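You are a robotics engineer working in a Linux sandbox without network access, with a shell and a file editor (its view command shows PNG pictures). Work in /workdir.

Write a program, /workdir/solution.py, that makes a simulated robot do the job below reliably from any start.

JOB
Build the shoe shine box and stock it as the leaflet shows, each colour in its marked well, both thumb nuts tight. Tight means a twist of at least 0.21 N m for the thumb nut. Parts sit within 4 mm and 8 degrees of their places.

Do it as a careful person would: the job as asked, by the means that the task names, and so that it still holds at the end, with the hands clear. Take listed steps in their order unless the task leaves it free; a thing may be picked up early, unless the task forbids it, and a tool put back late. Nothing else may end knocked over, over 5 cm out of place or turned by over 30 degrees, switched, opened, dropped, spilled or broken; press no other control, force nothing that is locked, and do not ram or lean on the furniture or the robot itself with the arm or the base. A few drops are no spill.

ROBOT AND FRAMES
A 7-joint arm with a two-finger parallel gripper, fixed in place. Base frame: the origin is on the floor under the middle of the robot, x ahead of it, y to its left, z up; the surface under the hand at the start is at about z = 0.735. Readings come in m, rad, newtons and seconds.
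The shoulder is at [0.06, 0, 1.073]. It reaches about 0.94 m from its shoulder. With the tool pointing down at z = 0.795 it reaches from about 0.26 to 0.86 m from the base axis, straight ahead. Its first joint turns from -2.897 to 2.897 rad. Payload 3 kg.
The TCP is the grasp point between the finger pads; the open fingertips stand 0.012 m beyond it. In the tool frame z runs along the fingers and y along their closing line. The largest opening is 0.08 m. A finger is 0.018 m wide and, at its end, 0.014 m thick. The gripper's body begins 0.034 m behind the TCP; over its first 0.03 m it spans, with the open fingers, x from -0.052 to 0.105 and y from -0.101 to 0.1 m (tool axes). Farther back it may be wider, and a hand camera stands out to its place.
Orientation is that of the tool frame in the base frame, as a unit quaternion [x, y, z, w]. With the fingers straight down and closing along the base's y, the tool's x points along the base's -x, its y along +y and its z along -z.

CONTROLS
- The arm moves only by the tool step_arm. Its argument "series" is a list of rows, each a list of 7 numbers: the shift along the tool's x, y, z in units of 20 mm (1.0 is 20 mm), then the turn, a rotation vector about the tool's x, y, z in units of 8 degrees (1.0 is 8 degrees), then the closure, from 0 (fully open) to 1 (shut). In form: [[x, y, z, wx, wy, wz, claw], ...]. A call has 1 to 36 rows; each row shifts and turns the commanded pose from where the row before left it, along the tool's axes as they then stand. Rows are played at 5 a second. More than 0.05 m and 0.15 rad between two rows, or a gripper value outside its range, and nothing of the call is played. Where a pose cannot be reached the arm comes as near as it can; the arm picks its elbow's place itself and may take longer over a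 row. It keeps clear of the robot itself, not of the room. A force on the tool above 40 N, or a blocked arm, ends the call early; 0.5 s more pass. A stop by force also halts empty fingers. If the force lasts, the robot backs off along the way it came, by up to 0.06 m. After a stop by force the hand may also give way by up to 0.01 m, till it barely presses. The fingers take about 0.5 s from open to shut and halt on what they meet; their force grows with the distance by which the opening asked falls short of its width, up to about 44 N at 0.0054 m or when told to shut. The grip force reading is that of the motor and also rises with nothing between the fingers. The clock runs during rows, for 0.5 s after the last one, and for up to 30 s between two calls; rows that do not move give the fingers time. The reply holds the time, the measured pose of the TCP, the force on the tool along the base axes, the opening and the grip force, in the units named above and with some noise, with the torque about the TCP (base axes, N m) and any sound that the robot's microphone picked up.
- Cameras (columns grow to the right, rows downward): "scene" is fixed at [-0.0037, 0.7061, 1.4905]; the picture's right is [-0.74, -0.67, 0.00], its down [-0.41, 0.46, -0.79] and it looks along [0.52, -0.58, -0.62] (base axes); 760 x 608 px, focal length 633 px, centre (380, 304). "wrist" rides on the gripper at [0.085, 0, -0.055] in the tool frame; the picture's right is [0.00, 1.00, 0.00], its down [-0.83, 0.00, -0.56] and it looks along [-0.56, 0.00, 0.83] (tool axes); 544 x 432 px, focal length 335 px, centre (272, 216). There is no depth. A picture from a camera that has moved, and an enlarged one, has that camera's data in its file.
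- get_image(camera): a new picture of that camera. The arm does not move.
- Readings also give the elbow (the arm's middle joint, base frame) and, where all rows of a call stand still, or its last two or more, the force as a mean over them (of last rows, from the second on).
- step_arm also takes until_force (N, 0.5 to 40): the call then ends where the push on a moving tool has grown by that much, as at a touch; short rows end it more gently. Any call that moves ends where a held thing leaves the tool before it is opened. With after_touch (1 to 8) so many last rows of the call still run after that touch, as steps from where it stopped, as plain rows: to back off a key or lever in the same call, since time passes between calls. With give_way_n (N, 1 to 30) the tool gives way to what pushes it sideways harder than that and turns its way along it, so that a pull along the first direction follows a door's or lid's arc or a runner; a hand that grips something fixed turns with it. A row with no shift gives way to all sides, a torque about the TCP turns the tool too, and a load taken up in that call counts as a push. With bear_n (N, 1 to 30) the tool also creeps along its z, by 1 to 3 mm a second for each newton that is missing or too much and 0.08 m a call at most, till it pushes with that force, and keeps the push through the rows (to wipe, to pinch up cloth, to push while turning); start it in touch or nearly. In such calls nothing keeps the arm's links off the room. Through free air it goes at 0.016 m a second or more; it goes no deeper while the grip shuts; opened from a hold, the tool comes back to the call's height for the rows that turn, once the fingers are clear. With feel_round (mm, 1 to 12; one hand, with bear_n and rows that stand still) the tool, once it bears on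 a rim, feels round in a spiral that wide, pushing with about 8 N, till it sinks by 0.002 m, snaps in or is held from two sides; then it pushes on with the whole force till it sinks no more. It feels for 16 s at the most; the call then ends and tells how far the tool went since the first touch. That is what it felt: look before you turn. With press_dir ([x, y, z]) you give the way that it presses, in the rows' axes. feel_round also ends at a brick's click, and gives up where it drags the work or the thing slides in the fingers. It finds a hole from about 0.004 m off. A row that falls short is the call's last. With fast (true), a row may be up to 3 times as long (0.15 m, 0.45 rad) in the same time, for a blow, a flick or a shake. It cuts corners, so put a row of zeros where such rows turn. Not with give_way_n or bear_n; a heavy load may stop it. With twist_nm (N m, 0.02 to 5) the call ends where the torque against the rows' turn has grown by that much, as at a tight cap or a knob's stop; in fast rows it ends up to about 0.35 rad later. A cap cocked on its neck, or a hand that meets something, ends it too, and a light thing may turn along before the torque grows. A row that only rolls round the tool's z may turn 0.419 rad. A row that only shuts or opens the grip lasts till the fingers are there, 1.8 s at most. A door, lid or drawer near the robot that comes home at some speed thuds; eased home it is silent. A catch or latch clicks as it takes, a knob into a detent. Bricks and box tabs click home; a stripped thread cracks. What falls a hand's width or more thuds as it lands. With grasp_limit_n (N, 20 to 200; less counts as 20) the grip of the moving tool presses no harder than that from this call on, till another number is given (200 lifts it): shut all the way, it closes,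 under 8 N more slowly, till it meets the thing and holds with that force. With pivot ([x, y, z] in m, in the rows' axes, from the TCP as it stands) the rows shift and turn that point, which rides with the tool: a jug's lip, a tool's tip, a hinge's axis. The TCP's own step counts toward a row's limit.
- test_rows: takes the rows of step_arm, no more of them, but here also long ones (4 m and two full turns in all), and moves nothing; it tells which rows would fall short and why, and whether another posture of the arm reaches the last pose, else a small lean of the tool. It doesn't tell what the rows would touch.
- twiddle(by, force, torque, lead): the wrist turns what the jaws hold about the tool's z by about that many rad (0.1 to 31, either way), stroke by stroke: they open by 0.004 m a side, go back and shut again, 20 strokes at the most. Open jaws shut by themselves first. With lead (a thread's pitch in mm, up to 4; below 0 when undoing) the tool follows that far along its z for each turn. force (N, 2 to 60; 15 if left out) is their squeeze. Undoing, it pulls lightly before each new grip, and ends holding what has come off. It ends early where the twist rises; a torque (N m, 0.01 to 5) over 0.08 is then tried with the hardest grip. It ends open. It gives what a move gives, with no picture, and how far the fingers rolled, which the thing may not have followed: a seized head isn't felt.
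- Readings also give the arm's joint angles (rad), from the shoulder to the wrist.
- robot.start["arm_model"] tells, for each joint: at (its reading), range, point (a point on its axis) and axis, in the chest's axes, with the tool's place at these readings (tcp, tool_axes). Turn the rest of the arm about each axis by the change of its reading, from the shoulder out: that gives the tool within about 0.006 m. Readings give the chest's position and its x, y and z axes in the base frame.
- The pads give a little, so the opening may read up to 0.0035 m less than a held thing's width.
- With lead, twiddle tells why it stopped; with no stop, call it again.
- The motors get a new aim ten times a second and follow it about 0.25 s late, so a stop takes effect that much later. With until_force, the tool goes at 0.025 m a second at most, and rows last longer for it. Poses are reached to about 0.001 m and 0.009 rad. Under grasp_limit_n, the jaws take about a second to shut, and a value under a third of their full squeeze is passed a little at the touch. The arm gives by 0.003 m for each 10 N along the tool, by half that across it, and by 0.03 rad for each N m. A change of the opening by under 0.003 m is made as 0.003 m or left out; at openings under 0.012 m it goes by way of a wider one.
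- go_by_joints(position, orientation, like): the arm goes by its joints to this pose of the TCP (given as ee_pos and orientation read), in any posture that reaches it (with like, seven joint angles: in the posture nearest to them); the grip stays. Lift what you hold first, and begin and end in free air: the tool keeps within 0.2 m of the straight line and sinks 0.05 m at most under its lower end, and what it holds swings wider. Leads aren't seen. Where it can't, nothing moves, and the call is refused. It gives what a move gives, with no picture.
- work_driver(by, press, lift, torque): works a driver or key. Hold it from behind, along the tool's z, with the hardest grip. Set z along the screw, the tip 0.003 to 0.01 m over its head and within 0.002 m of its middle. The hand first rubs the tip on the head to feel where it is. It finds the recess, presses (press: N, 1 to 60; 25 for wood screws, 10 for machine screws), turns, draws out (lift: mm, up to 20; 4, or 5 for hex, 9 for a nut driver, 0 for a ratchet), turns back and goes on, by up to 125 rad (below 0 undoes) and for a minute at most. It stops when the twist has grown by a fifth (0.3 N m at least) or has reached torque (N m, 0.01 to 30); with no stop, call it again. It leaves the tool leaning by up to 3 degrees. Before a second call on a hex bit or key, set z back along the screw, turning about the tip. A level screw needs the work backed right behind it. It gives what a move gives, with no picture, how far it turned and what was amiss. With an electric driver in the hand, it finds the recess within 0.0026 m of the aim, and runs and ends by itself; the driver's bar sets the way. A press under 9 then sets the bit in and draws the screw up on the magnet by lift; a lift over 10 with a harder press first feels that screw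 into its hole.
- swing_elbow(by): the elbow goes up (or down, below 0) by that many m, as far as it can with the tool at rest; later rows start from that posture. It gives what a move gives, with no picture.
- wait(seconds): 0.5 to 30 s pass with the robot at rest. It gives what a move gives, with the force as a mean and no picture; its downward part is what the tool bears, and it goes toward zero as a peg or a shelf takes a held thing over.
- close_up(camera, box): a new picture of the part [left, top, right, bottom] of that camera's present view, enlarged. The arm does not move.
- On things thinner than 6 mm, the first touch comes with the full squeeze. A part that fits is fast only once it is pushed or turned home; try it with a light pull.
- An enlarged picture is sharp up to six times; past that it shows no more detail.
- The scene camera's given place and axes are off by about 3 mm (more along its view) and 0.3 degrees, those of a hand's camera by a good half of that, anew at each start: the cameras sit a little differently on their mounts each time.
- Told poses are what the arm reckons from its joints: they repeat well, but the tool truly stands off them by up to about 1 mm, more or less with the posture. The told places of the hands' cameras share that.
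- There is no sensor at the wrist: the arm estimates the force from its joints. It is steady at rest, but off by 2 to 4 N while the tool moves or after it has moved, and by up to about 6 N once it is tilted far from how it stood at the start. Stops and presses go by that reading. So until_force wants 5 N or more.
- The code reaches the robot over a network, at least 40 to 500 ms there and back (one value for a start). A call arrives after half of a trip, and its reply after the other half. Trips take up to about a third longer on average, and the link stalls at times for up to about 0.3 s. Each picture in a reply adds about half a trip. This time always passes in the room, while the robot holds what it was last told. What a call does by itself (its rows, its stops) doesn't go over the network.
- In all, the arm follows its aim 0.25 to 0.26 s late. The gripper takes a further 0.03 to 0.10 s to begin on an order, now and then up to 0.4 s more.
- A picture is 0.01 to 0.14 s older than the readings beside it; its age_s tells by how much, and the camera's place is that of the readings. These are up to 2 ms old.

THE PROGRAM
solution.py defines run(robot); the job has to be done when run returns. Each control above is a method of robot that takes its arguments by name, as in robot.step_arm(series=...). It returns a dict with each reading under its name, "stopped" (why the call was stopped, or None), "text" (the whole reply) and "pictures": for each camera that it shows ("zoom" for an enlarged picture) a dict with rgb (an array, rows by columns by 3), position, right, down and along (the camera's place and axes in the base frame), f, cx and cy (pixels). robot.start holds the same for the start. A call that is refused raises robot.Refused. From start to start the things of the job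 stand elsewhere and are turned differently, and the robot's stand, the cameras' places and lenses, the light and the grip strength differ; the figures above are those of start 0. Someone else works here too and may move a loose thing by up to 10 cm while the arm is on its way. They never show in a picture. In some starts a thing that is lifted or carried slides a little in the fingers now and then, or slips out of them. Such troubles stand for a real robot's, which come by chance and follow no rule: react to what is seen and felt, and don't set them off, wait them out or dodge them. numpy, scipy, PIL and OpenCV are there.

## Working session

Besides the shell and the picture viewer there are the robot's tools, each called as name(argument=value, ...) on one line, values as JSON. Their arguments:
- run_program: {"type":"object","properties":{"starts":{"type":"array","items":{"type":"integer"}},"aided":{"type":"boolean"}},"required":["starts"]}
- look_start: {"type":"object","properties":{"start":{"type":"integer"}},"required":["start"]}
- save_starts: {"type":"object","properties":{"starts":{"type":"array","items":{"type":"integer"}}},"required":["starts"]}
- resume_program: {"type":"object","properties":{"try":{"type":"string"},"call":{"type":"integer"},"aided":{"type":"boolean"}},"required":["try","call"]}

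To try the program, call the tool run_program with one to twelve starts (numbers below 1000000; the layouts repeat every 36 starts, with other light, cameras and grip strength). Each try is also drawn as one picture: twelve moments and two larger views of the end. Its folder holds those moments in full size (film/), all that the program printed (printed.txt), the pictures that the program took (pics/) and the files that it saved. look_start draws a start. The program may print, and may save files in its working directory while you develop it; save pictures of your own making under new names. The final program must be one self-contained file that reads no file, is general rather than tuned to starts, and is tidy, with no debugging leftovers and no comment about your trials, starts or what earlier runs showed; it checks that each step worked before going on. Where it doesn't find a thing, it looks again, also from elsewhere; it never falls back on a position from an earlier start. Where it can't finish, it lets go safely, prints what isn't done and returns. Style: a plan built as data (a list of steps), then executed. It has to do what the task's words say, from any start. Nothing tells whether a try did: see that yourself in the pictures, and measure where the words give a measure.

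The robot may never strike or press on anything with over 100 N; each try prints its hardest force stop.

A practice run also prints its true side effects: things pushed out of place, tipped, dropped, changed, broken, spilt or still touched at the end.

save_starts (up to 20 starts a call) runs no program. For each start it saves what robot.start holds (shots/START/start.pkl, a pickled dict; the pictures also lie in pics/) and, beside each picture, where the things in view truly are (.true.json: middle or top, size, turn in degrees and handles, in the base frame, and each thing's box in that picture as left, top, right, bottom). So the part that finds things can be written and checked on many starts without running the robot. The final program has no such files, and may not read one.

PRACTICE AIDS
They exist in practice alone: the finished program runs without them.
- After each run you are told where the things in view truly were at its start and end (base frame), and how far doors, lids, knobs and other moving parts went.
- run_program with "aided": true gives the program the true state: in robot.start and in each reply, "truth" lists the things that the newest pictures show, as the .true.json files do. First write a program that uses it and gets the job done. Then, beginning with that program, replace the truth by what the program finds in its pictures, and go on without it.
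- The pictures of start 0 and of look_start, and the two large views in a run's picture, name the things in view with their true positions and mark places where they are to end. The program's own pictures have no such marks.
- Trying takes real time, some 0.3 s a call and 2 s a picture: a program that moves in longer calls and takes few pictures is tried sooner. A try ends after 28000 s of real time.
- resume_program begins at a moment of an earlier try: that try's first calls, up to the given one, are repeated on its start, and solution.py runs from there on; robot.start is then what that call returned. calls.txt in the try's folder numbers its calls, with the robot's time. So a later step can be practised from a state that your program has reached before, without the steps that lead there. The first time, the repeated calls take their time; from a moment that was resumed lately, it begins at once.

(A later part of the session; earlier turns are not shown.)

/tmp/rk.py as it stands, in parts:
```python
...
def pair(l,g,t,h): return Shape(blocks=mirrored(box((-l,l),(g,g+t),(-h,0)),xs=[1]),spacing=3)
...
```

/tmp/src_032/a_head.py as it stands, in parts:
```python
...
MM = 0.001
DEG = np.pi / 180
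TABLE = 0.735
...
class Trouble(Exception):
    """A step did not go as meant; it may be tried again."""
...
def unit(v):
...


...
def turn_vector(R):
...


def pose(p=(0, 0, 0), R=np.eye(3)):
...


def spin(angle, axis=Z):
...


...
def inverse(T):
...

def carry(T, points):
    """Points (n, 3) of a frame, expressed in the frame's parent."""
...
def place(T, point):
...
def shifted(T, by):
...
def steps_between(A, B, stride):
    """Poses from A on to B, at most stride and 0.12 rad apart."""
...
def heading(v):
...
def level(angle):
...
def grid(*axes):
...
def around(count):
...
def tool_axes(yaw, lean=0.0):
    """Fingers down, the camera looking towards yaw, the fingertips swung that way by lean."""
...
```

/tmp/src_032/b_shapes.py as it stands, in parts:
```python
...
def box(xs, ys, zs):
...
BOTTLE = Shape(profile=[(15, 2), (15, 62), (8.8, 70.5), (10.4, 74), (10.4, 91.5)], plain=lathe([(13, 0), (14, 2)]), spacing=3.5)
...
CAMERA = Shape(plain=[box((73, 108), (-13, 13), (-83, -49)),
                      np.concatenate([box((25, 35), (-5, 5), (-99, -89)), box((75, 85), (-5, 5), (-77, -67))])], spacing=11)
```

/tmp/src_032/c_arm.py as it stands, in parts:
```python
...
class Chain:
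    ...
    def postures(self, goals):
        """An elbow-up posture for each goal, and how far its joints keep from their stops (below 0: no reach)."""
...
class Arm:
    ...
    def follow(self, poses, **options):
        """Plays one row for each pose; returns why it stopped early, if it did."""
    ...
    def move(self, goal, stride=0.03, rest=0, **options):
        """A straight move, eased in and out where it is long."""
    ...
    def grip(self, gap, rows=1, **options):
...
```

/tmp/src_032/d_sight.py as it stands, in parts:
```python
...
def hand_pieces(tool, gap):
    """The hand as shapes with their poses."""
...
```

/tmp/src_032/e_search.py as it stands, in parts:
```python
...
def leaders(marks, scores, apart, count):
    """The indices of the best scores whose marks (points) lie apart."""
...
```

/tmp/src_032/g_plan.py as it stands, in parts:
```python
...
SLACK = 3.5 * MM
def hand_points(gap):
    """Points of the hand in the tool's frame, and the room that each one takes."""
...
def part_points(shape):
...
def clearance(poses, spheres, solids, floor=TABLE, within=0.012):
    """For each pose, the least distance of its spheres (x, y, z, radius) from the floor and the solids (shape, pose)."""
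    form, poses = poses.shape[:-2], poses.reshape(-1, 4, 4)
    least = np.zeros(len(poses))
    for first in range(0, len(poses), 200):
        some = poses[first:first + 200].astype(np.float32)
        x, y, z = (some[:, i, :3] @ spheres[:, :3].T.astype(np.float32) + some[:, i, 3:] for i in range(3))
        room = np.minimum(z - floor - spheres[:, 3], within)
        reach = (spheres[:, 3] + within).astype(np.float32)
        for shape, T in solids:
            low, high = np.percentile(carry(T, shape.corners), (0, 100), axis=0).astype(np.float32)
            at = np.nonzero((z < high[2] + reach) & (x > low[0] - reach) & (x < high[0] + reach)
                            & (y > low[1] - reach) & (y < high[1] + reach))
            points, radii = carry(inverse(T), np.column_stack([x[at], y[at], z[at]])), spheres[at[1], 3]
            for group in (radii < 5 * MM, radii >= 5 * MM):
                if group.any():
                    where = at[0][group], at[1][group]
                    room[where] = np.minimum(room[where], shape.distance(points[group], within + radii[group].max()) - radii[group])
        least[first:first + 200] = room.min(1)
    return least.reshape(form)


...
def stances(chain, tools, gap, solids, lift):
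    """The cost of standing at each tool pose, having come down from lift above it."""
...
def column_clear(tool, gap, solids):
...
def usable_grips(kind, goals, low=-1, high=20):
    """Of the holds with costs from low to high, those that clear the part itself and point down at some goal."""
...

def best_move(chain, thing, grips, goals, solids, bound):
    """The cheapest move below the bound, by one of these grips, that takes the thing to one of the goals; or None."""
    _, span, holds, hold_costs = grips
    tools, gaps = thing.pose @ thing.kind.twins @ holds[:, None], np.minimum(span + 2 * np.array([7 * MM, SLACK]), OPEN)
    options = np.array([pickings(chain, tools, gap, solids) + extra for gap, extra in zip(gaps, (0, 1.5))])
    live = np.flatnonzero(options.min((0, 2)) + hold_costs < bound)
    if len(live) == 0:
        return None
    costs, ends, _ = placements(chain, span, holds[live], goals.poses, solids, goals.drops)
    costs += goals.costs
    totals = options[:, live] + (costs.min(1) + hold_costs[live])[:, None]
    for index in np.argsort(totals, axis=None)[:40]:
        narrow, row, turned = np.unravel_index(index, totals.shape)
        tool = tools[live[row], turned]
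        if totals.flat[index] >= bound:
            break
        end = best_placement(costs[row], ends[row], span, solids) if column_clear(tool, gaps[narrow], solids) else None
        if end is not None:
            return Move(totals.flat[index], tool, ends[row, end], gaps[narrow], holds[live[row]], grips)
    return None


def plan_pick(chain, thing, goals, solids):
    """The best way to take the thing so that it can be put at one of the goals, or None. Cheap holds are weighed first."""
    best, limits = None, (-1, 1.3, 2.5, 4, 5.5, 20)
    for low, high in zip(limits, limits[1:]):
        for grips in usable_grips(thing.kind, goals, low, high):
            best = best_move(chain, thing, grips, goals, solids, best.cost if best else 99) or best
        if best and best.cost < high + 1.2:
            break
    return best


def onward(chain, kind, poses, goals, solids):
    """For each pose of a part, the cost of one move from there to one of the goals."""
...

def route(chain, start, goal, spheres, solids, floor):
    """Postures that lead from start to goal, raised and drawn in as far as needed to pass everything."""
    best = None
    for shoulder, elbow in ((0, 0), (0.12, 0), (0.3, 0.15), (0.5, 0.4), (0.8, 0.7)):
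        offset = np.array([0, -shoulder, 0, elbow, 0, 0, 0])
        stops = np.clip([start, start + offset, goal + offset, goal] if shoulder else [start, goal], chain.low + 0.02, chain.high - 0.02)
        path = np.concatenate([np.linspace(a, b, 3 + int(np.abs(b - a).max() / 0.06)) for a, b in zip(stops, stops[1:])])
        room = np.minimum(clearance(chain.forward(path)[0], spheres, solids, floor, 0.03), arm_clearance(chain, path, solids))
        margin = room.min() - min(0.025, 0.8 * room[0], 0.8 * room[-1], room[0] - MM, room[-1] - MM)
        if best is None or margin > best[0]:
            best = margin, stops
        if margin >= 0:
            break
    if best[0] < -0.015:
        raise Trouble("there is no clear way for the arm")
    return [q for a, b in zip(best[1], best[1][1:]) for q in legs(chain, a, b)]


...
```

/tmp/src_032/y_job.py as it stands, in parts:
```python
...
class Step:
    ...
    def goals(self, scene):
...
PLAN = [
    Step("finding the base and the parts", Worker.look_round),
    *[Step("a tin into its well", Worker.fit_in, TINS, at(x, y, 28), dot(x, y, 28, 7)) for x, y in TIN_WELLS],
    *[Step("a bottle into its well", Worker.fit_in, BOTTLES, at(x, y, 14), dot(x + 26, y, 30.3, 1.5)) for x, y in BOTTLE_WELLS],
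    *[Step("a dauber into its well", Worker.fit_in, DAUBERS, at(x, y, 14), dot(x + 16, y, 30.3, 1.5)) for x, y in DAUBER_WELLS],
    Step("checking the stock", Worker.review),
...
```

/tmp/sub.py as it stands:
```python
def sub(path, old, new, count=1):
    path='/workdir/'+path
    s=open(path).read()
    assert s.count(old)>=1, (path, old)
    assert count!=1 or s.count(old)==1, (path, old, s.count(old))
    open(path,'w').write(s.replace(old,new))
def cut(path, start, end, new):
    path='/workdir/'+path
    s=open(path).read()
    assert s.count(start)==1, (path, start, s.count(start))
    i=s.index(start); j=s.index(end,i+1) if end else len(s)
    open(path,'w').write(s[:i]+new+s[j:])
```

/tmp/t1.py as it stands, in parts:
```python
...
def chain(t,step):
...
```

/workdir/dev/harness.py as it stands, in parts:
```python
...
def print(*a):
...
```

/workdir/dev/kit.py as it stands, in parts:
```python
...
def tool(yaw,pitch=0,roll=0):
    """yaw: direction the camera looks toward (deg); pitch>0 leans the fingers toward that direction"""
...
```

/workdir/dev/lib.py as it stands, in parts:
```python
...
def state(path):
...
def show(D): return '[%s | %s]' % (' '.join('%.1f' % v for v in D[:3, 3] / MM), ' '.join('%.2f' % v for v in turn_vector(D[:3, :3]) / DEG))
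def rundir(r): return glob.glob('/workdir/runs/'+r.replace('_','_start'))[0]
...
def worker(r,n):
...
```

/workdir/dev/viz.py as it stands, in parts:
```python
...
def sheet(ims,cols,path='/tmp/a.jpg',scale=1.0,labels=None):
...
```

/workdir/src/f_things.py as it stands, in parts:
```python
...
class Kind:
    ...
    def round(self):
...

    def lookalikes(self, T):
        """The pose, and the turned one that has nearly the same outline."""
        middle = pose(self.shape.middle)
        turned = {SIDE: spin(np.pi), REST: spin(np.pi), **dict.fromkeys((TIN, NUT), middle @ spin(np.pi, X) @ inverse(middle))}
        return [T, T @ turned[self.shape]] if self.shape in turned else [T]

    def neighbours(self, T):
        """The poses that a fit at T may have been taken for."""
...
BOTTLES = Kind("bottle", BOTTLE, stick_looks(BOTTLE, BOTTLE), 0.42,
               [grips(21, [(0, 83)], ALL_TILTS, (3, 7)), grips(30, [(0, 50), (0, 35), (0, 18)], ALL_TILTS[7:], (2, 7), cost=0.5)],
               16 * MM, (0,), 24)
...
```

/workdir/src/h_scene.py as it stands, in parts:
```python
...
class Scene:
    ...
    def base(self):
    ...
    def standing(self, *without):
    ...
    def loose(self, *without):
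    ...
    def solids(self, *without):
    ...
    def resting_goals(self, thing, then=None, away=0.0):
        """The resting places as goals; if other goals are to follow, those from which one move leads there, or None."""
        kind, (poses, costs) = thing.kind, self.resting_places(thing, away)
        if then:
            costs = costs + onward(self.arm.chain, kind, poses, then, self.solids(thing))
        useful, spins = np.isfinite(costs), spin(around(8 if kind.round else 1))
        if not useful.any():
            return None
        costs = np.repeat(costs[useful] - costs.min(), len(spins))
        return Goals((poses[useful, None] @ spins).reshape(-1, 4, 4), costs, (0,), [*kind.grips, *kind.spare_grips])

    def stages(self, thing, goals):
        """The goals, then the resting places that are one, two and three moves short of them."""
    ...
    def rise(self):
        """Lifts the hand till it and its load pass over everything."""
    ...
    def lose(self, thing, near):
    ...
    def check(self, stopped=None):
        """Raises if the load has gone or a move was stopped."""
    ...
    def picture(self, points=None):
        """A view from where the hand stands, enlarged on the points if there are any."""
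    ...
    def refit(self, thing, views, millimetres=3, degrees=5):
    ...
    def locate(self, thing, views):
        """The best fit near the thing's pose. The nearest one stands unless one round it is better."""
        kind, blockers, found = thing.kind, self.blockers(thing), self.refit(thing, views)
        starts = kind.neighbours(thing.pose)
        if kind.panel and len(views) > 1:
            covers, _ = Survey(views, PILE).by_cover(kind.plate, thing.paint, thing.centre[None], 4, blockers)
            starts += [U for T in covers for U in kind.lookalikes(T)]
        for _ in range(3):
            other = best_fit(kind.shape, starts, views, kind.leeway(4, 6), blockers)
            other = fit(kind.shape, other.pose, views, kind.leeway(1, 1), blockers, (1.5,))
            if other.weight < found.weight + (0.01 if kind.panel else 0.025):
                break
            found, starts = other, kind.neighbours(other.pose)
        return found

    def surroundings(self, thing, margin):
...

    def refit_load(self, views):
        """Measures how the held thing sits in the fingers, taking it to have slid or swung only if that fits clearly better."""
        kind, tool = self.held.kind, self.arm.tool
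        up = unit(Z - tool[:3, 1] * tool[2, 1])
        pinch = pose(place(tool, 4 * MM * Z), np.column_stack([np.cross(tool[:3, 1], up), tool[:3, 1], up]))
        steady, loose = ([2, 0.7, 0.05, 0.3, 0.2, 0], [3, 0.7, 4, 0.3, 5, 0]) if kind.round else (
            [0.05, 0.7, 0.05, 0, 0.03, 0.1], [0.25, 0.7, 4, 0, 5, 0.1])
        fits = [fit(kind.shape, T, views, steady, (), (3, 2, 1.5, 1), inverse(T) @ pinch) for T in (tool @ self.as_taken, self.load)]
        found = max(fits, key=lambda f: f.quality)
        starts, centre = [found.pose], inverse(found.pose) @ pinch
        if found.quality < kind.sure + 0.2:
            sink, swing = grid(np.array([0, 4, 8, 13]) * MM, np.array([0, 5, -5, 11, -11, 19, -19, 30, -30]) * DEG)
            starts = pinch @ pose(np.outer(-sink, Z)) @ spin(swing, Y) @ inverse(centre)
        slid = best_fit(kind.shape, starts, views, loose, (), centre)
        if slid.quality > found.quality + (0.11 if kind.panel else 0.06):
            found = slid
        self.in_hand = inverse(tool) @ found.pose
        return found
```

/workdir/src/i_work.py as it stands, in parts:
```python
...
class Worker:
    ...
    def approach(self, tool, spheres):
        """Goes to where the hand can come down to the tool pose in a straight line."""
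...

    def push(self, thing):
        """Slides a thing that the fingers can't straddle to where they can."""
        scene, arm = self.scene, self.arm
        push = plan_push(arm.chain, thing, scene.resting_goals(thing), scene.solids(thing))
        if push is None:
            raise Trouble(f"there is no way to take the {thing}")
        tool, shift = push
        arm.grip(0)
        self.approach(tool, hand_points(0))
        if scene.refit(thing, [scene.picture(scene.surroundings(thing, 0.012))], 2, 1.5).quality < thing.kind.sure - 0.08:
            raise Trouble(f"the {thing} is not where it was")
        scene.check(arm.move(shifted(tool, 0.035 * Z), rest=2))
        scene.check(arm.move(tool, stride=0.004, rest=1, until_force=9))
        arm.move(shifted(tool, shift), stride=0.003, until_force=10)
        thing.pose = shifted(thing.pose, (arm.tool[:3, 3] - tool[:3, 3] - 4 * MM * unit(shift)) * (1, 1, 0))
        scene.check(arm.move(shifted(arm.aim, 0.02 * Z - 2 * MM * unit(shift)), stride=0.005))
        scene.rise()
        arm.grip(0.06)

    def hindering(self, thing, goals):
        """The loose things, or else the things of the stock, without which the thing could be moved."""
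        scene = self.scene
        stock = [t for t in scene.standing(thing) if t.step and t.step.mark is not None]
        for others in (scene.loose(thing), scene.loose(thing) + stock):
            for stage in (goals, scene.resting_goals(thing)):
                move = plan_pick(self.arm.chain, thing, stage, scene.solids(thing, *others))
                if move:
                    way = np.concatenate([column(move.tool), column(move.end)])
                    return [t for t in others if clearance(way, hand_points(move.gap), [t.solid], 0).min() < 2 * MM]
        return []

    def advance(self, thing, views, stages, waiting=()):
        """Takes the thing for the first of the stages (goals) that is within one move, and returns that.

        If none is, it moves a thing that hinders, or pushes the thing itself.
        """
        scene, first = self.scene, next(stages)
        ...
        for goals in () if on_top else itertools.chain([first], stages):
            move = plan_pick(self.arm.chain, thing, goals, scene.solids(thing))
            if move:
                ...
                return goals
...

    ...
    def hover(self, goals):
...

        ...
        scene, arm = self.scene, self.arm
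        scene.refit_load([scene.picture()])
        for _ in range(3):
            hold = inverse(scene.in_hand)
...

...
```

```bash
cd /workdir; f(){ awk -F'#' -v a=$2 -v b=$3 '{split($2,x," "); if(x[1]>=a && x[1]<=b) print}' runs/033_start$1/log.txt | cut -c1-175; }; f 84 420 474; echo ......; f 84 608 640; echo ......; f 92 770 800
```

```text
   #421 refit red side panel q0.59 n465 [0.1 -0.7 0.8 | -0.76 0.04 0.06] tilt 0
   #421 locate red side panel q0.71 n447 [0.4 0.1 52.8 | 179.27 0.07 -0.10] tilt 180
   #421 advance red side panel at [-226.9 -4.7 60.7 | 126.08 -128.11 -0.09] cpu 83
!  #421 take red side panel cost 3.1 gap 22 hold [-34.0 0.0 46.0 | 0.00 -0.00 0.00] tool z [-0.  0. -1.]
   #425 refit red side panel q0.81 n142 [1.5 -0.3 -3.1 | -0.44 -0.46 -0.00] tilt 0
   #425 refit red side panel q0.73 n586 [-0.2 -0.0 -0.2 | -0.11 0.02 0.00] tilt 0
   #427 refit red side panel q0.75 n104 [1.6 -0.2 -1.5 | -0.40 -0.42 0.00] tilt 0
   #427 refit red side panel q0.73 n691 [0.0 -0.1 -0.2 | -0.12 -0.05 -0.01] tilt 0
   T #430 held red side panel in tool [-35.1   4.2  19.5], believed [-34.   3.  20.] tilt 0
   #431 gap 7.8
   #432 load q0.63 n34 [0.0 -0.1 -0.0 | 0.00 -0.00 -0.04]
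   T #435 held red side panel in tool [-34.6   2.4  19.7], believed [-34.    2.9  20. ] tilt 0
   #436 load q0.73 n34 [0.0 -0.1 -0.0 | 0.00 -0.00 -0.07]
   #437 load q0.73 n34 [0.0 -0.1 -0.0 | 0.00 -0.00 -0.05]
   #437 base True q0.74 [-0.2 0.0 -0.0 | 0.01 0.05 -0.09]
   T #438 held red side panel in tool [-34.2   2.3  24.1], believed [-34.    2.8  20. ] tilt 4
   #439 load q0.66 n34 [-0.0 -0.1 -0.0 | 0.00 0.00 -0.05]
   #439 base True q0.76 [0.2 0.3 0.2 | -0.03 0.05 -0.00]
   #443 settled [-0.5 0.1 -0.1 | 0.12 -0.25 -0.06]
   T #444 held red side panel in tool [-33.6   2.1  25.8], believed [-34.    2.7  20. ] tilt 5
   #444 stirred [-0.4 74.9 60.4 | -0.14 0.04 -179.91] force [ 0.6 -0.6 -2.2]
   #445 step_arm: stopped in row 7: the force on the tool changed by as much as was asked; the commanded pose now lies on the ro [0.4, -1.0, -0.3] [0.05, 0.14, 0.06]
   T #445 held red side panel in tool [-30.7   2.7  27.9], believed [-34.    2.7  20. ] tilt 11
   #446 stirred [-0.1 74.8 49.8 | -0.33 -0.13 -179.84] force [-0.4 -0.1  0.4]
   #447 step_arm: stopped in row 3: the force on the tool changed by as much as was asked; the commanded pose now lies on the ro [0.1, 0.0, -0.5] [-0.05, 0.12, 0.04]
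   #448 stirred [-2.0 74.4 49.3 | -0.40 0.08 -179.94] force [-0.9  1.4  1.3]
   #449 step_arm: stopped in row 3: the force on the tool changed by as much as was asked; the commanded pose now lies on the ro [-1.2, -0.7, 0.2] [-0.04, 0.13, -0.01]
   #450 stirred [-2.4 74.7 49.0 | -0.29 0.04 -179.98] force [-0.7  0.7  2. ]
!! #450 the far side panel, cleats inward: the red side panel stops 35 mm over its seat
   #454 load q0.81 n35 [-6.0 0.1 -8.2 | -0.04 10.81 0.07]
   #458 load q0.78 n32 [0.0 -0.0 -0.0 | -0.00 -0.00 -0.01]
   #459 load q0.79 n32 [0.0 -0.0 -0.0 | -0.00 -0.00 -0.00]
   #459 base True q0.73 [-0.4 -0.5 -0.6 | 0.00 0.05 -0.01]
   #461 load q0.79 n32 [0.0 -0.0 -0.0 | -0.00 -0.00 -0.01]
   #461 base True q0.78 [0.2 0.2 0.3 | -0.05 0.01 0.06]
   #463 settled [-0.2 -0.2 -0.1 | -0.22 0.19 -0.02]
   T #464 held red side panel in tool [-29.3   2.4  30.2], believed [-32.9   2.8  28.7] tilt 4
   #464 stirred [1.2 75.2 61.2 | -0.24 -0.34 -179.91] force [ 1.3 -4.3 -0.2]
   #465 step_arm: stopped in row 8: the force on the tool changed by as much as was asked; the commanded pose now lies on the ro [-0.8, -1.6, 0.4] [-0.03, -0.05, -0.09]
   T #465 held red side panel in tool [-25.4   2.9  33.5], believed [-32.9   2.8  28.7] tilt 12
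   #466 stirred [0.1 75.2 48.1 | -0.20 0.16 -179.92] force [-1.1 -0.6  4.6]
   #467 step_arm: stopped in row 3: the force on the tool changed by as much as was asked; the commanded pose now lies on the ro [-0.4, -2.1, -0.9] [0.29, 0.03, -0.05]
   #468 stirred [0.8 74.9 47.1 | 0.45 0.08 179.93] force [ 1.7 -2.   2.4]
   #469 step_arm: stopped in row 3: the force on the tool changed by as much as was asked; the commanded pose now lies on the ro [0.0, -0.8, 1.3] [-0.02, 0.22, -0.02]
   T #470 held red side panel in tool [-26.2   1.7  32.3], believed [-32.9   2.8  28.7] tilt 12
   #470 stirred [0.6 75.4 46.9 | 0.54 -0.05 179.83] force [-2.2 -1.4  5.2]
!! #470 the far side panel, cleats inward: the red side panel stops 33 mm over its seat
!! #473 set down red side panel
   #474 load q0.52 n35 [-6.6 2.3 -12.3 | -0.04 9.59 -0.16]
......
   #611 settled [0.7 -0.2 -0.1 | -0.00 -0.08 0.11]
   #612 stirred [-0.2 -0.2 58.9 | 0.07 0.04 89.84] force [-0.8 -0.4 -1.3]
   #614 release at [0.1 0.1 25.5 | 0.00 0.04 89.99] force [ 0.   0.  -0.9]
   T #615 yellow divider moved [0.404, 0.426, 0.786] -> [0.403, 0.425, 0.775] tilt 0 -> 0 yaw 44.0 -> 44.0 (tcp [0.42 0.44 0.81])
   #619 base True q0.74 [-0.3 0.3 -0.3 | 0.04 -0.10 -0.04]
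   #619 refit yellow divider q0.84 n56 [1.3 0.0 -1.8 | -0.19 -0.78 -0.14] tilt 1
   #619 locate yellow divider q0.93 n83 [-2.5 1.3 -6.4 | 1.24 2.69 -0.10] tilt 3
   #625 refit yellow divider q0.57 n158 [-2.2 -1.1 -0.8 | -4.78 0.12 -0.04] tilt 5
   #625 locate yellow divider q0.76 n156 [-1.1 -0.2 40.7 | -173.58 -0.04 0.15] tilt 174
   #625 refit yellow divider q0.83 n131 [0.0 0.0 -0.0 | -2.32 0.00 0.01] tilt 176
   #625 locate yellow divider q0.83 n131 [0.0 0.0 -0.0 | -2.32 0.00 0.01] tilt 176
!! #625 the divider between the cleats: the yellow divider does not sit right
   #638 refit yellow divider q0.83 n250 [-0.1 -0.3 -0.4 | -0.15 0.04 0.05] tilt 174
   #638 locate yellow divider q0.89 n221 [-0.1 5.7 51.2 | 173.34 0.05 -0.08] tilt 0
   #638 refit yellow divider q0.89 n220 [-0.0 0.2 0.1 | -0.00 0.00 -0.00] tilt 0
   #638 refit yellow divider q0.89 n221 [0.0 -0.2 -0.1 | -0.27 0.01 0.00] tilt 0
   #638 locate yellow divider q0.89 n221 [0.0 -0.2 -0.1 | -0.27 0.01 0.00] tilt 0
......
   #771 settled [0.2 0.2 0.5 | 0.08 -0.02 0.01]
   #772 stirred [0.0 74.9 60.6 | -0.06 0.14 -179.87] force [ 0.2  2.1 -0.2]
   #774 release at [-0.6 75.0 17.9 | -0.05 -0.12 179.94] force [ 0.3  1.7 -0.2]
   T #775 red side panel moved [0.515, 0.395, 0.779] -> [0.515, 0.395, 0.775] tilt 0 -> 0 yaw 138.0 -> 138.0 (tcp [0.54 0.38 0.8 ])
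   #779 base True q0.75 [-0.0 -0.2 -0.6 | -0.07 0.07 -0.05]
   #779 refit red side panel q0.85 n138 [-0.2 -0.6 -3.8 | -0.38 -1.08 0.06] tilt 1
   #779 locate red side panel q0.86 n192 [4.7 0.7 -7.9 | 1.15 -3.65 0.09] tilt 4
   #785 refit red side panel q0.82 n366 [-0.7 -0.4 -5.4 | 0.47 -0.18 0.11] tilt 0
   #785 locate red side panel q0.85 n331 [-0.8 -0.7 47.0 | -0.14 179.91 -0.08] tilt 180
   #785 refit red side panel q0.85 n331 [0.0 -0.0 0.0 | -0.00 -0.00 -0.00] tilt 180
   #785 locate red side panel q0.85 n331 [0.0 -0.0 0.0 | -0.00 -0.00 -0.00] tilt 180
!! #785 the far side panel, cleats inward: the red side panel does not sit right
   #798 refit red side panel q0.84 n555 [0.1 -0.2 0.1 | 0.13 0.15 0.06] tilt 180
   #798 locate red side panel q0.84 n555 [0.1 -0.2 0.1 | 0.13 0.15 0.06] tilt 180
   #798 advance red side panel at [0.2 75.9 65.5 | -179.68 -0.02 -0.26] cpu 191
!  #798 take red side panel cost 5.1 gap 22 hold [-23.0 0.0 48.9 | 0.00 10.00 0.00] tool z [ 0.13 -0.11 -0.98]
```

```bash
cd /workdir; python - <<'E'
import sys; sys.path.insert(0,'/tmp')
from sub import *
sub('src/f_things.py','''    def lookalikes(self, T):''','''    def upright(self, T):
        """Of the poses that are the same as T, one that stands on its foot as far as any does."""
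        same = T @ self.twins
        return same[np.round(same[:, 2, 2], 3).argmax()]

    def lookalikes(self, T):''')
sub('src/h_scene.py','''            found, starts = other, kind.neighbours(other.pose)
        return found''','''            found, starts = other, kind.neighbours(other.pose)
        return found._replace(pose=kind.upright(found.pose))''')
sub('src/h_scene.py','''    def refit_load(self, views):
        """Measures how the held thing sits in the fingers, taking it to have slid or swung only if that fits clearly better."""''','''    def refit_load(self, views, margin=0.05):
        """Measures how the held thing sits in the fingers, taking it to have slid or swung only if that fits better by the margin."""''')
sub('src/h_scene.py','(0.11 if kind.panel else 0.06)','margin')
sub('src/i_work.py','''        scene.refit_load([scene.picture()])
        for _ in range(3):''','''        scene.refit_load([scene.picture()], margin=0.11)
        for _ in range(3):''')
E
cat > /tmp/m1.py <<'E'
import sys; sys.path.insert(0,'/workdir/dev')
from lib import *
def adv(r,n): return state(f'{rundir(r)}/a{n:04d}.pkl')
def topview(sc,extra=(),path=None,scale=1.1,lim=(-560,560,-230,330)):
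    W,H=int((lim[1]-lim[0])*scale),int((lim[3]-lim[2])*scale); im=np.full((H,W,3),235,np.uint8)
    px=lambda p:np.column_stack([(p[:,0]/MM-lim[0])*scale,(lim[3]-p[:,1]/MM)*scale]).astype(np.int32)
    B=inverse(sc.base)
    items=[(s,T,(150,120,80)) for s,T in sc.fixtures.items()]+[(*t.solid,dict(black=(0,0,0),brown=(130,60,20),cream=(200,190,130),blue=(0,0,255),white=(130,130,130),red=(255,0,0),yellow=(210,180,0),green=(0,150,0))[t.paint]) for t in sc.standing()]+list(extra)
    for s,T,c in items:
        for planes,(lo,hi) in zip(s.planes,s.bounds):
            P=s.corners[(np.abs((s.corners@planes[:,:3].T+planes[:,3]).max(1))<1e-5)]
            cv2.polylines(im,[cv2.convexHull(px(carry(B@T,P)))],True,c,1,cv2.LINE_AA)
    return im
def hand(T,gap,c=(255,0,255)): return [(s,U,c) for s,U in [*hand_pieces(T,gap),(CAMERA,T)]]
if __name__=='__main__':
  for n in (232,261):
    w=adv('033_78',n); sc=w.scene; t=[t for t in sc.things if t.kind is BOTTLES and t.paint=='white'][0]
    step=[s for s in PLAN if s.kind is BOTTLES and sc.marks[s]=='white'][0]
    print(show(inverse(sc.base)@t.pose),place(inverse(sc.base),w.arm.chain.shoulder))
    for k,g in enumerate(sc.stages(t,step.goals(sc))):
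        t0=time.time(); m=plan_pick(w.arm.chain,t,g,sc.solids(t))
        print(k,len(g.poses),m and round(m.cost,1),'%.0fs'%(time.time()-t0),[((place(inverse(sc.base),place(T,BOTTLE.middle))/MM).round()[:2].tolist(),(inverse(sc.base)@T)[:3,2].round(1).tolist()) for T in g.poses[::8]] if k in(1,) else '')
  sheet([topview(sc)],1)
E
python /tmp/m1.py
```

```text
[386.8 -42.2 23.5 | 70.99 68.32 -70.69] [-0.011 -0.517  0.339]
0 24 None 0s 
1 96 18.6 0s [([266.0, -58.0], [-0.0, 0.0, 1.0]), ([266.0, -58.0], [1.0, -0.0, 0.0]), ([266.0, -58.0], [0.7, 0.7, -0.0]), ([266.0, -58.0], [0.0, 1.0, -0.0]), ([233.0, -132.0], [-0.0, 0.0, 1.0]), ([234.0, -132.0], [-1.0, 0.0, -0.0]), ([234.0, -132.0], [-0.7, -0.7, 0.0]), ([234.0, -132.0], [-0.0, -1.0, 0.0]), ([383.0, -137.0], [-0.0, 0.0, 1.0]), ([383.0, -137.0], [0.0, 1.0, -0.0]), ([383.0, -137.0], [-0.0, -1.0, 0.0]), ([383.0, -137.0], [0.7, -0.7, 0.0])]
2 216 19.4 1s 
3 216 19.4 1s 
[220.3 -56.0 22.7 | 125.97 -2.46 126.13] [-0.011 -0.517  0.339]
0 24 None 0s 
1 80 15.9 1s [([234.0, -107.0], [-0.0, 0.0, 1.0]), ([234.0, -107.0], [0.0, 1.0, -0.0]), ([234.0, -107.0], [-0.0, -1.0, 0.0]), ([385.0, -87.0], [-0.0, 0.0, 1.0]), ([385.0, -87.0], [0.0, 1.0, -0.0]), ([385.0, -87.0], [-0.7, 0.7, -0.0]), ([385.0, -87.0], [-0.0, -1.0, 0.0]), ([421.0, 92.0], [-0.0, 0.0, 1.0]), ([421.0, 92.0], [-0.7, 0.7, -0.0]), ([421.0, 92.0], [0.7, -0.7, 0.0])]
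2 192 15.9 1s 
3 192 15.9 1s 
```

View /tmp/a.jpg

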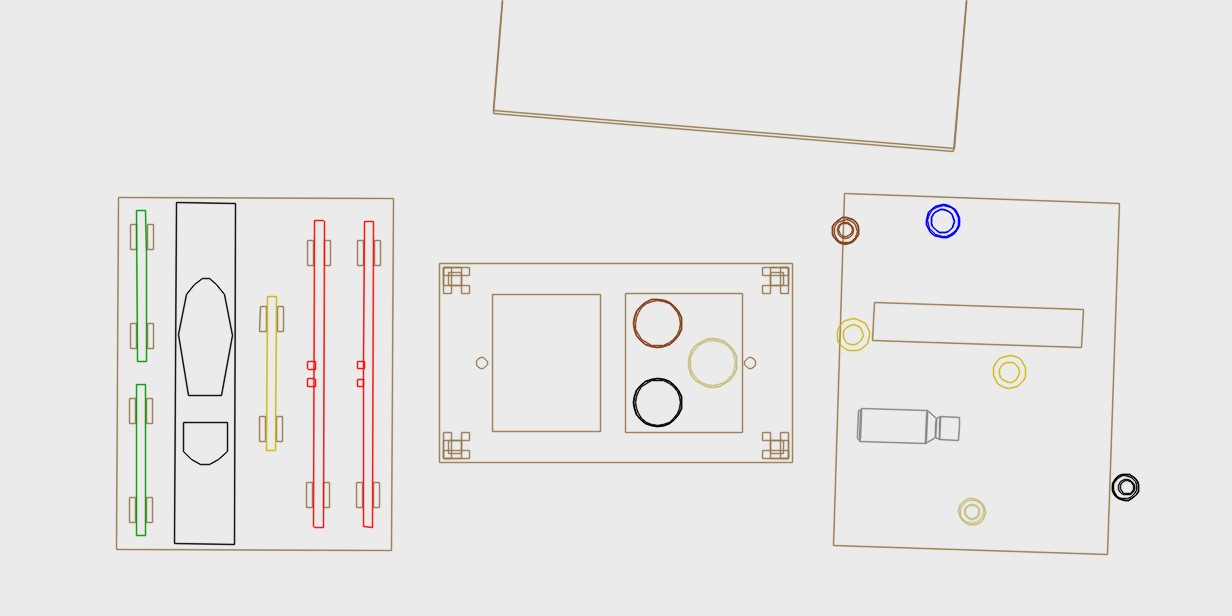

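```bash
cd /workdir; python - <<'E'
import sys; sys.path.insert(0,'/tmp')
from sub import *
# planning on poses, not things
sub('src/g_plan.py','def best_move(chain, thing, grips, goals, solids, bound):','def best_move(chain, kind, T, grips, goals, solids, bound):')
sub('src/g_plan.py','that takes the thing to one of the goals; or None."""\n    _, span','that takes a part from T to one of the goals; or None."""\n    _, span')
sub('src/g_plan.py','thing.pose @ thing.kind.twins @ holds[:, None], np.minimum','T @ kind.twins @ holds[:, None], np.minimum')
cut('src/g_plan.py','def plan_pick(chain, thing, goals, solids):','def route(','''def plan_pick(chain, kind, T, goals, solids):
    """The best way to take a part at T so that it can be put at one of the goals, or None. Cheap holds are weighed first."""
    best, limits = None, (-1, 1.3, 2.5, 4, 5.5, 20)
    for low, high in zip(limits, limits[1:]):
        for grips in usable_grips(kind, goals, low, high):
            best = best_move(chain, kind, T, grips, goals, solids, best.cost if best else 99) or best
        if best and best.cost < high + 1.2:
            break
    return best


def shoves(kind, T):
    """The ways to push a part from T: the level motions that it goes through, the spot that is pushed and the first direction."""
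    axis, centre = 2 if kind.round else 0, place(T, kind.shape.middle)
    yaw, length = heading(T[:3, axis]), np.ptp(kind.shape.corners[:, axis]) * np.hypot(*T[:2, axis])
    for way in level(yaw + around(4 if length > 0.05 else 8)):
        yield pose(np.outer(np.arange(0.008, 0.2, 0.008), way)), centre, way
    for end, sense in itertools.product((1, -1), repeat=2) if length > 0.05 else ():
        spot, hub = centre + np.outer((0.4, -0.3), end * length * level(yaw))
        turns = spin(sense * np.arange(0.008, min(1.1 * length, 0.16), 0.008) / (0.7 * length))
        yield pose(hub) @ turns @ pose(-hub), spot, level(yaw + end * sense * np.pi / 2)


def stroke(chain, kind, T, shove, solids):
    """The poses of the shut fingers for as much of a shove as there is room for: first the start, then one for each motion."""
    motions, spot, way = shove
    room = clearance(shifted(np.array([T, *motions @ T]), 3 * MM * Z), part_points(kind.shape), solids, within=2 * MM)
    motions = motions[np.minimum.accumulate(room[1:]) > min(room[0], 0) - 0.5 * MM]
    skin, hand = carry(T, kind.shape.skin) - spot, hand_points(0)
    skin = skin[np.abs(skin @ np.cross(Z, way)) < 0.012]
    if len(motions) == 0 or len(skin) == 0:
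        return []
    rear = skin[skin @ way < (skin @ way).min() + 4 * MM]
    swing, lean, height = grid(around(16), np.array([0, 15, -15, 30]) * DEG, (0.15, 0.4, 0.6))
    axes = tool_axes(heading(way) + swing, lean)
    tips = carry(pose(R=axes), box((-9, 9), (-14, 14), (0, 12)) * MM)
    tip_height = np.maximum(rear[:, 2].min() + height * np.ptp(rear[:, 2]), TABLE + 2 * MM - spot[2])
    starts = spot + np.outer((skin @ way).min() - (tips @ way).max(1) - 4 * MM, way) + np.outer(tip_height - tips[..., 2].min(1), Z)
    ok = clearance(pose(starts, axes), hand, [*solids, (kind.shape, T)], within=2 * MM) > 1.2 * MM
    tracks = pose(np.swapaxes(carry(np.array([pose(), *motions]), starts[ok]), 0, 1), axes[ok, None])
    tracks[:, 1:, :3, 3] += 4 * MM * (motions[:, :3, :3] @ way)
    free = np.minimum.accumulate(clearance(tracks, hand[::3], solids, within=2 * MM), 1) > 1.2 * MM
    merits = free.sum(1) - (3 * np.abs(np.sin(2 * swing)) + 3 * np.abs(lean) + 3 * height)[ok]
    for best in np.argsort(-merits)[:12]:
        track = tracks[best, free[best]]
        if len(track) > 1 and np.isfinite(stances(chain, track[[0, -1]], 0, solids, 0.19)).all():
            if column_clear(track[0], 0, [*solids, (kind.shape, T)]) and column_clear(track[-1], 0, solids):
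                return track
    return []


def grip_room(kind, T, goals, solids):
    """A function that tells, for poses to which a part at T may be slid, how much room the hand has to take it there."""
    options = []
    for _, span, holds, costs in usable_grips(kind, goals):
        hand, holds = hand_points(span + 3 * SLACK)[::3], (kind.twins @ holds[:, None]).reshape(-1, 4, 4)
        tools = T @ holds
        ok = (tools[:, 2, 2] < -0.6) & (tools[:, 2, 0] > -0.3) & (np.abs(tools[:, 2, 1]) < 0.14)
        ok[ok] = clearance(tools[ok], hand, []) > 0.8 * MM
        if ok.any():
            apart = leaders(carry(tools[ok], np.array([0 * Z, 0.1 * X, 0.1 * Y])), tools[ok, 2, 0] / 2 - tools[ok, 2, 2], 0.025, 16)
            options.append((holds[ok][apart], hand))
    return lambda poses: np.max([np.full(len(poses), -1.0), *[clearance(poses[:, None] @ holds, hand, solids, 0).max(1)
                                                              for holds, hand in options]], 0)


def plan_push(chain, kind, T, goals, solids):
    """The first of up to three strokes after which a part at T can be taken to a goal, or else has more room; or None."""
    room_at = grip_room(kind, T, goals, solids)
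    front, fallback = [(T, None, 0)], (room_at(T[None])[0] + 3 * MM, None)
    for _ in range(3):
        reached, rooms = [], []
        for start, first, effort in front:
            for shove in shoves(kind, start):
                track = stroke(chain, kind, start, shove, solids)
                ends = shove[0][:max(len(track) - 1, 0)] @ start
                reached += [(end, track[:n + 2] if first is None else first, effort + n) for n, end in enumerate(ends)]
                rooms += list(room_at(ends))
        if not reached:
            break
        rooms, ends = np.array(rooms), np.array([end for end, _, _ in reached])
        merits = rooms - 0.25 * MM * np.array([effort for _, _, effort in reached])
        marks = carry(ends, np.array([kind.shape.low, kind.shape.high]))
        for best in leaders(marks, np.where(rooms > MM, merits, -np.inf), 0.015, 8):
            if plan_pick(chain, kind, ends[best], goals, solids):
                return reached[best][1]
        fallback = max(fallback, (merits.max(), reached[merits.argmax()][1]), key=lambda pair: pair[0])
        front = [reached[i] for i in leaders(marks, merits, 0.02, 12)]
    return fallback[1]


''')
sub('src/g_plan.py','''            low, high = np.percentile(carry(T, shape.corners), (0, 100), axis=0).astype(np.float32)
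''','''            corners = carry(T, shape.corners).astype(np.float32)
            low, high = corners.min(0), corners.max(0)
''')
sub('src/h_scene.py','''            costs = costs + onward(self.arm.chain, kind, poses, then, self.solids(thing))
''','''            moves = [plan_pick(self.arm.chain, kind, T, then, self.solids(thing)) for T in poses]
            costs = costs + [move.cost if move else np.inf for move in moves]
''')
sub('src/i_work.py','plan_pick(self.arm.chain, thing, stage,','plan_pick(self.arm.chain, thing.kind, thing.pose, stage,')
sub('src/i_work.py','plan_pick(self.arm.chain, thing, goals,','plan_pick(self.arm.chain, thing.kind, thing.pose, goals,')
cut('src/i_work.py','    def push(self, thing):','    def hindering','''    def push(self, thing):
        """Slides or turns a thing that the fingers can't straddle towards where they can."""
        scene, arm = self.scene, self.arm
        track = plan_push(arm.chain, thing.kind, thing.pose, scene.resting_goals(thing), scene.solids(thing))
        if track is None:
            raise Trouble(f"there is no way to take the {thing}")
        self.approach(track[0], hand_points(0))
        if scene.refit(thing, [scene.picture(scene.surroundings(thing, 0.012))], 2, 1.5).quality < thing.kind.sure - 0.08:
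            raise Trouble(f"the {thing} is not where it was")
        arm.grip(0, rows=3)
        scene.check(arm.move(shifted(track[0], 0.035 * Z), rest=2))
        scene.check(arm.move(track[0], stride=0.004, rest=1, until_force=9))
        arm.follow([T for a, b in zip(track, track[1:16]) for T in steps_between(a, b, 0.003)], until_force=10)
        shift = (arm.tool[:3, 3] - track[0, :3, 3]) * (1, 1, 0)
        scene.lose(thing, thing.centre + shift)
        scene.check(arm.move(shifted(arm.aim, -2 * MM * unit(shift)), rest=1))
        scene.check(arm.move(shifted(arm.aim, 0.03 * Z), stride=0.005))
        scene.rise()
        arm.grip(0.06)

''')
E
cat > /tmp/m2.py <<'E'
import sys; sys.path.insert(0,'/tmp')
from m1 import *
def target(sc,name): return min([t for t in sc.loose() if str(t)==name],key=lambda t:abs(t.pose[2,2]))
def simulate(w,t,n=6,verbose=True):
    sc=w.scene; chain=w.arm.chain; extra=[]
    for i in range(n):
        g=sc.resting_goals(t)
        m=plan_pick(chain,t.kind,t.pose,g,sc.solids(t))
        if m: extra+=hand(m.tool,m.gap,(0,170,170)); return 'OK after %d cost %.1f'%(i,m.cost),extra
        t0=time.time(); tr=plan_push(chain,t.kind,t.pose,g,sc.solids(t))
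        if tr is None: return 'NONE after %d (%.0fs)'%(i,time.time()-t0),extra
        for sh in shoves(t.kind,t.pose):
            s=stroke(chain,t.kind,t.pose,sh,sc.solids(t))
            if len(s)>=len(tr) and np.allclose(s[:len(tr)],tr): break
        extra+=[(t.kind.shape,t.pose,(255,130,0)),*hand(tr[0],0)[1:3]]
        M=sh[0][min(len(tr),16)-2]; 
        if verbose: print('   push',len(tr)-1,'turn %.0f'%(turn_vector(M[:3,:3])[2]/DEG),'way',(sc.base[:3,:3].T@sh[2]).round(1),'tip z %.0f lean %.0f'%((tr[0][2,3]-TABLE)/MM-12,np.arcsin(tr[0][2,0])/DEG),'%.0fs'%(time.time()-t0),flush=True)
        t.pose=M@t.pose
    return 'too many',extra
if __name__=='__main__':
    ims=[]
    for r,n,name in (('033_74',378,'black dauber'),('033_105',401,'cream dauber'),('033_105',401,'black dauber'),('032_55',294,'blue bottle')):
        w=worker(r,n); t=target(w.scene,name); res,extra=simulate(w,t); print(r,name,res,flush=True)
        ims.append(topview(w.scene,extra,scale=1.3,lim=(-200,420,0,300)))
    sheet(ims,2)
E
python /tmp/m1.py; python /tmp/m2.py
```

```text
[386.8 -42.2 23.5 | 70.99 68.32 -70.69] [-0.011 -0.517  0.339]
   push 6 turn 0 way [1.  0.2 0. ] tip z 8 lean -0 26s
   push 3 turn 0 way [1.  0.2 0. ] tip z 8 lean -0 16s
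   push 3 turn 0 way [-0.2  1.  -0. ] tip z 13 lean 15 15s
033_74 black dauber NONE after 3 (2s)
   push 2 turn 15 way [ 0.2  1.  -0. ] tip z 3 lean -0 13s
   push 3 turn 0 way [ 1.   0.1 -0. ] tip z 13 lean -0 13s
   push 1 turn 0 way [ 1.   0.1 -0. ] tip z 13 lean -0 9s
   push 6 turn 0 way [ 1.   0.1 -0. ] tip z 13 lean -0 10s
033_105 cream dauber NONE after 4 (1s)
033_105 black dauber OK after 0 cost 13.2
032_55 blue bottle NONE after 0 (1s)Traceback (most recent call last):
  File "/tmp/m1.py", line 21, in <module>
    t0=time.time(); m=plan_pick(w.arm.chain,t,g,sc.solids(t))
                      ~~~~~~~~~^^^^^^^^^^^^^^^^^^^^^^^^^^^^^^
TypeError: plan_pick() missing 1 required positional argument: 'solids'
```

View /tmp/a.jpg

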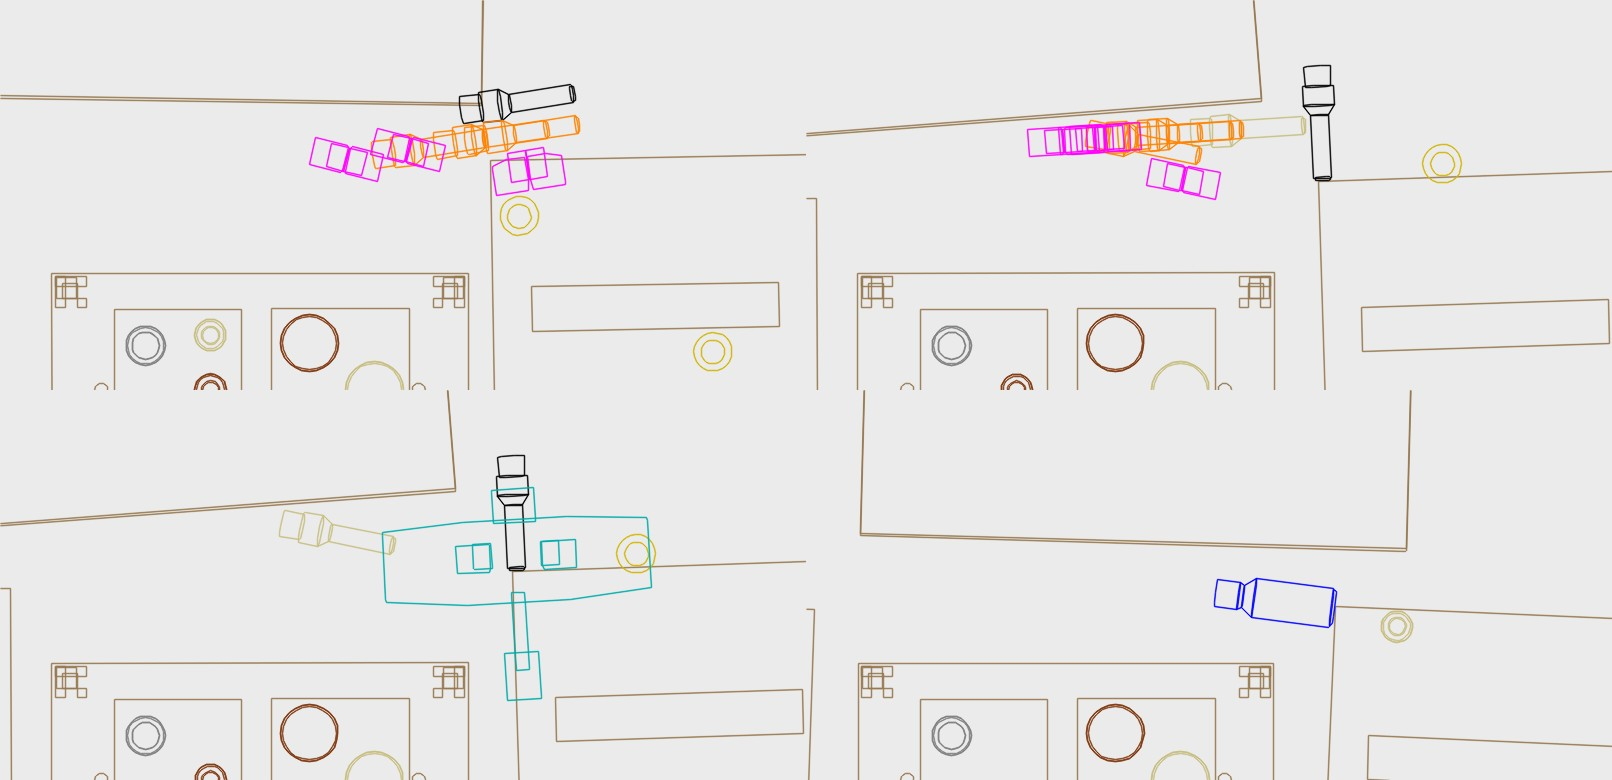

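```bash
cd /workdir; python - <<'E'
import sys; sys.path.insert(0,'/tmp')
from sub import *
cut('src/g_plan.py','def stroke(chain, kind, T, shove, solids):','def grip_room','''def stroke(chain, kind, T, shove, solids):
    """The poses of the shut fingers for as much of a shove as there is room for: first the start, then one for each motion."""
    (motions, spot, way), hand, part = shove, hand_points(0), [(kind.shape, T)]
    skin = carry(T, kind.shape.skin) - spot
    room = clearance(np.array([pose(), *motions]) @ pose(spot + 2 * MM * Z), np.pad(skin[::2], ((0, 0), (0, 1))), solids, 0, 2 * MM)
    motions = motions[np.minimum.accumulate(room[1:]) > min(room[0], 0) - 0.5 * MM]
    skin = skin[np.abs(skin @ np.cross(Z, way)) < 0.01]
    if len(motions) == 0 or len(skin) == 0:
        return []
    rear = skin[skin @ way < (skin @ way).min() + 4 * MM]
    swing, lean, height = grid(around(32), np.array([0, 12, -12, 22, 28, 35]) * DEG, (0.1, 0.5))
    axes = tool_axes(heading(way) + swing, lean)
    tips = carry(pose(R=axes), box((-9, 9), (-14, 14), (12,)) * MM)
    lift = np.maximum(rear[:, 2].min() + height * np.ptp(rear[:, 2]), TABLE + 2 * MM - spot[2]) - tips[..., 2].min(1)
    starts = pose(spot + np.outer((skin @ way).min() - (tips @ way).max(1), way) + np.outer(lift, Z), axes)
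    ok = np.flatnonzero(clearance(starts, hand[::7], solids, within=MM) > -2 * MM)
    starts = shifted(starts[ok, None], np.outer(np.arange(1, -14, -1.5) * MM, way))
    apart = clearance(starts, hand[hand[:, 3] == 0][::2], part, 0, 4 * MM) > 2.5 * MM
    starts = starts[np.arange(len(ok)), apart.argmax(1)]
    costs = stances(chain, starts, 0, solids + part, 0.19) + (np.abs(np.sin(2 * swing)) + 2 * np.abs(lean) + height)[ok]
    starts, costs = (v[np.argsort(costs)[:min(np.isfinite(costs).sum(), 40)]] for v in (starts, costs))
    tracks = pose(np.swapaxes(carry(np.array([pose(), *motions]), starts[:, :3, 3]), 0, 1), starts[:, None, :3, :3])
    tracks[:, 1:, :3, 3] += 3 * MM * (motions[:, :3, :3] @ way)
    free = np.minimum.accumulate(clearance(tracks, hand[::2], solids, within=2 * MM), 1) > MM
    for best in np.argsort(costs - free.sum(1))[:8]:
        track = tracks[best, free[best]]
        track = track[np.logical_and.accumulate(chain.postures(track)[1] > 0.05)]
        if len(track) > 1 and column_clear(track[0], 0, solids + part) and column_clear(track[-1], 0, solids):
            return track
    return []


''')
E
sed -i 's/plan_pick(w.arm.chain,t,g/plan_pick(w.arm.chain,t.kind,t.pose,g/' /tmp/m1.py
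cat > /tmp/m3.py <<'E'
import sys; sys.path.insert(0,'/tmp')
from m2 import *
for r,n,name in (('033_74',378,'black dauber'),('033_105',401,'cream dauber'),('032_55',294,'blue bottle')):
    w=worker(r,n); sc=w.scene; t=target(sc,name); S=sc.solids(t,*sc.loose(t))
    room=grip_room(t.kind,t.pose,sc.resting_goals(t),S); print(r,'room',room(t.pose[None])/MM)
    for sh in shoves(t.kind,t.pose):
        t0=time.time(); s=stroke(w.arm.chain,t.kind,t.pose,sh,S)
        print('  ','turn %.0f'%(turn_vector(sh[0][0][:3,:3])[2]/DEG),(sc.base[:3,:3].T@sh[2]).round(1),len(s),'lean %.0f'%(np.arcsin(s[0][2,0])/DEG) if len(s) else '','%.1fs'%(time.time()-t0),(room(sh[0][:len(s)-1]@t.pose)/MM).round()[::2] if len(s) else '')
E
python /tmp/m3.py
```

```text
033_74 room [-31.72]
   turn 0 [-1.  -0.2 -0. ] 12 lean -22 0.2s [-31. -28. -26. -24. -21. -19.]
   turn 0 [ 0.2 -1.   0. ] 3 lean -12 0.1s [-25.]
   turn 0 [1.  0.2 0. ] 15 lean -0 0.2s [-32. -20.  -5.  -4.  -3.  -3.  -2.]
   turn 0 [-0.2  1.  -0. ] 2 lean 12 0.2s [-36.]
   turn 8 [ 0.2 -1.   0. ] 12 lean -12 0.1s [-22.  -5.   2.  12.   0.  -3.]
   turn -8 [-0.2  1.  -0. ] 5 lean -0 0.2s [-29.  -9.]
   turn 8 [-0.2  1.  -0. ] 2 lean 12 0.1s [-27.]
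   turn -8 [ 0.2 -1.   0. ] 3 lean -12 0.1s [-28.]
033_105 room [-31.58]
   turn 0 [-1.   0.2  0. ] 7 lean -0 0.1s [-33. -37. -41.]
   turn 0 [-0.2 -1.   0. ] 0  0.1s 
   turn 0 [ 1.  -0.2 -0. ] 12 lean -12 0.1s [-29. -25. -13.  -9.  -4.  -4.]
   turn 0 [ 0.2  1.  -0. ] 2 lean -0 0.2s [-37.]
   turn 8 [-0.2 -1.   0. ] 0  0.0s 
   turn -8 [ 0.2  1.  -0. ] 2 lean -0 0.2s [-28.]
   turn 8 [ 0.2  1.  -0. ] 4 lean -0 0.2s [-39. -45.]
   turn -8 [-0.2 -1.   0. ] 8 lean -12 0.1s [-23.  -3.   8.  12.]
032_55 room [-25.492]
   turn 0 [-1.   0.1  0. ] 3 lean 12 0.2s [-26.]
   turn 0 [-0.1 -1.   0. ] 0  0.1s 
   turn 0 [ 1.  -0.1 -0. ] 0  0.0s 
   turn 0 [ 0.1  1.  -0. ] 0  0.2s 
   turn 7 [-0.1 -1.   0. ] 0  0.1s 
   turn -7 [ 0.1  1.  -0. ] 0  0.2s 
   turn 7 [ 0.1  1.  -0. ] 3 lean -22 0.2s [-30.]
   turn -7 [-0.1 -1.   0. ] 0  0.1s 
```

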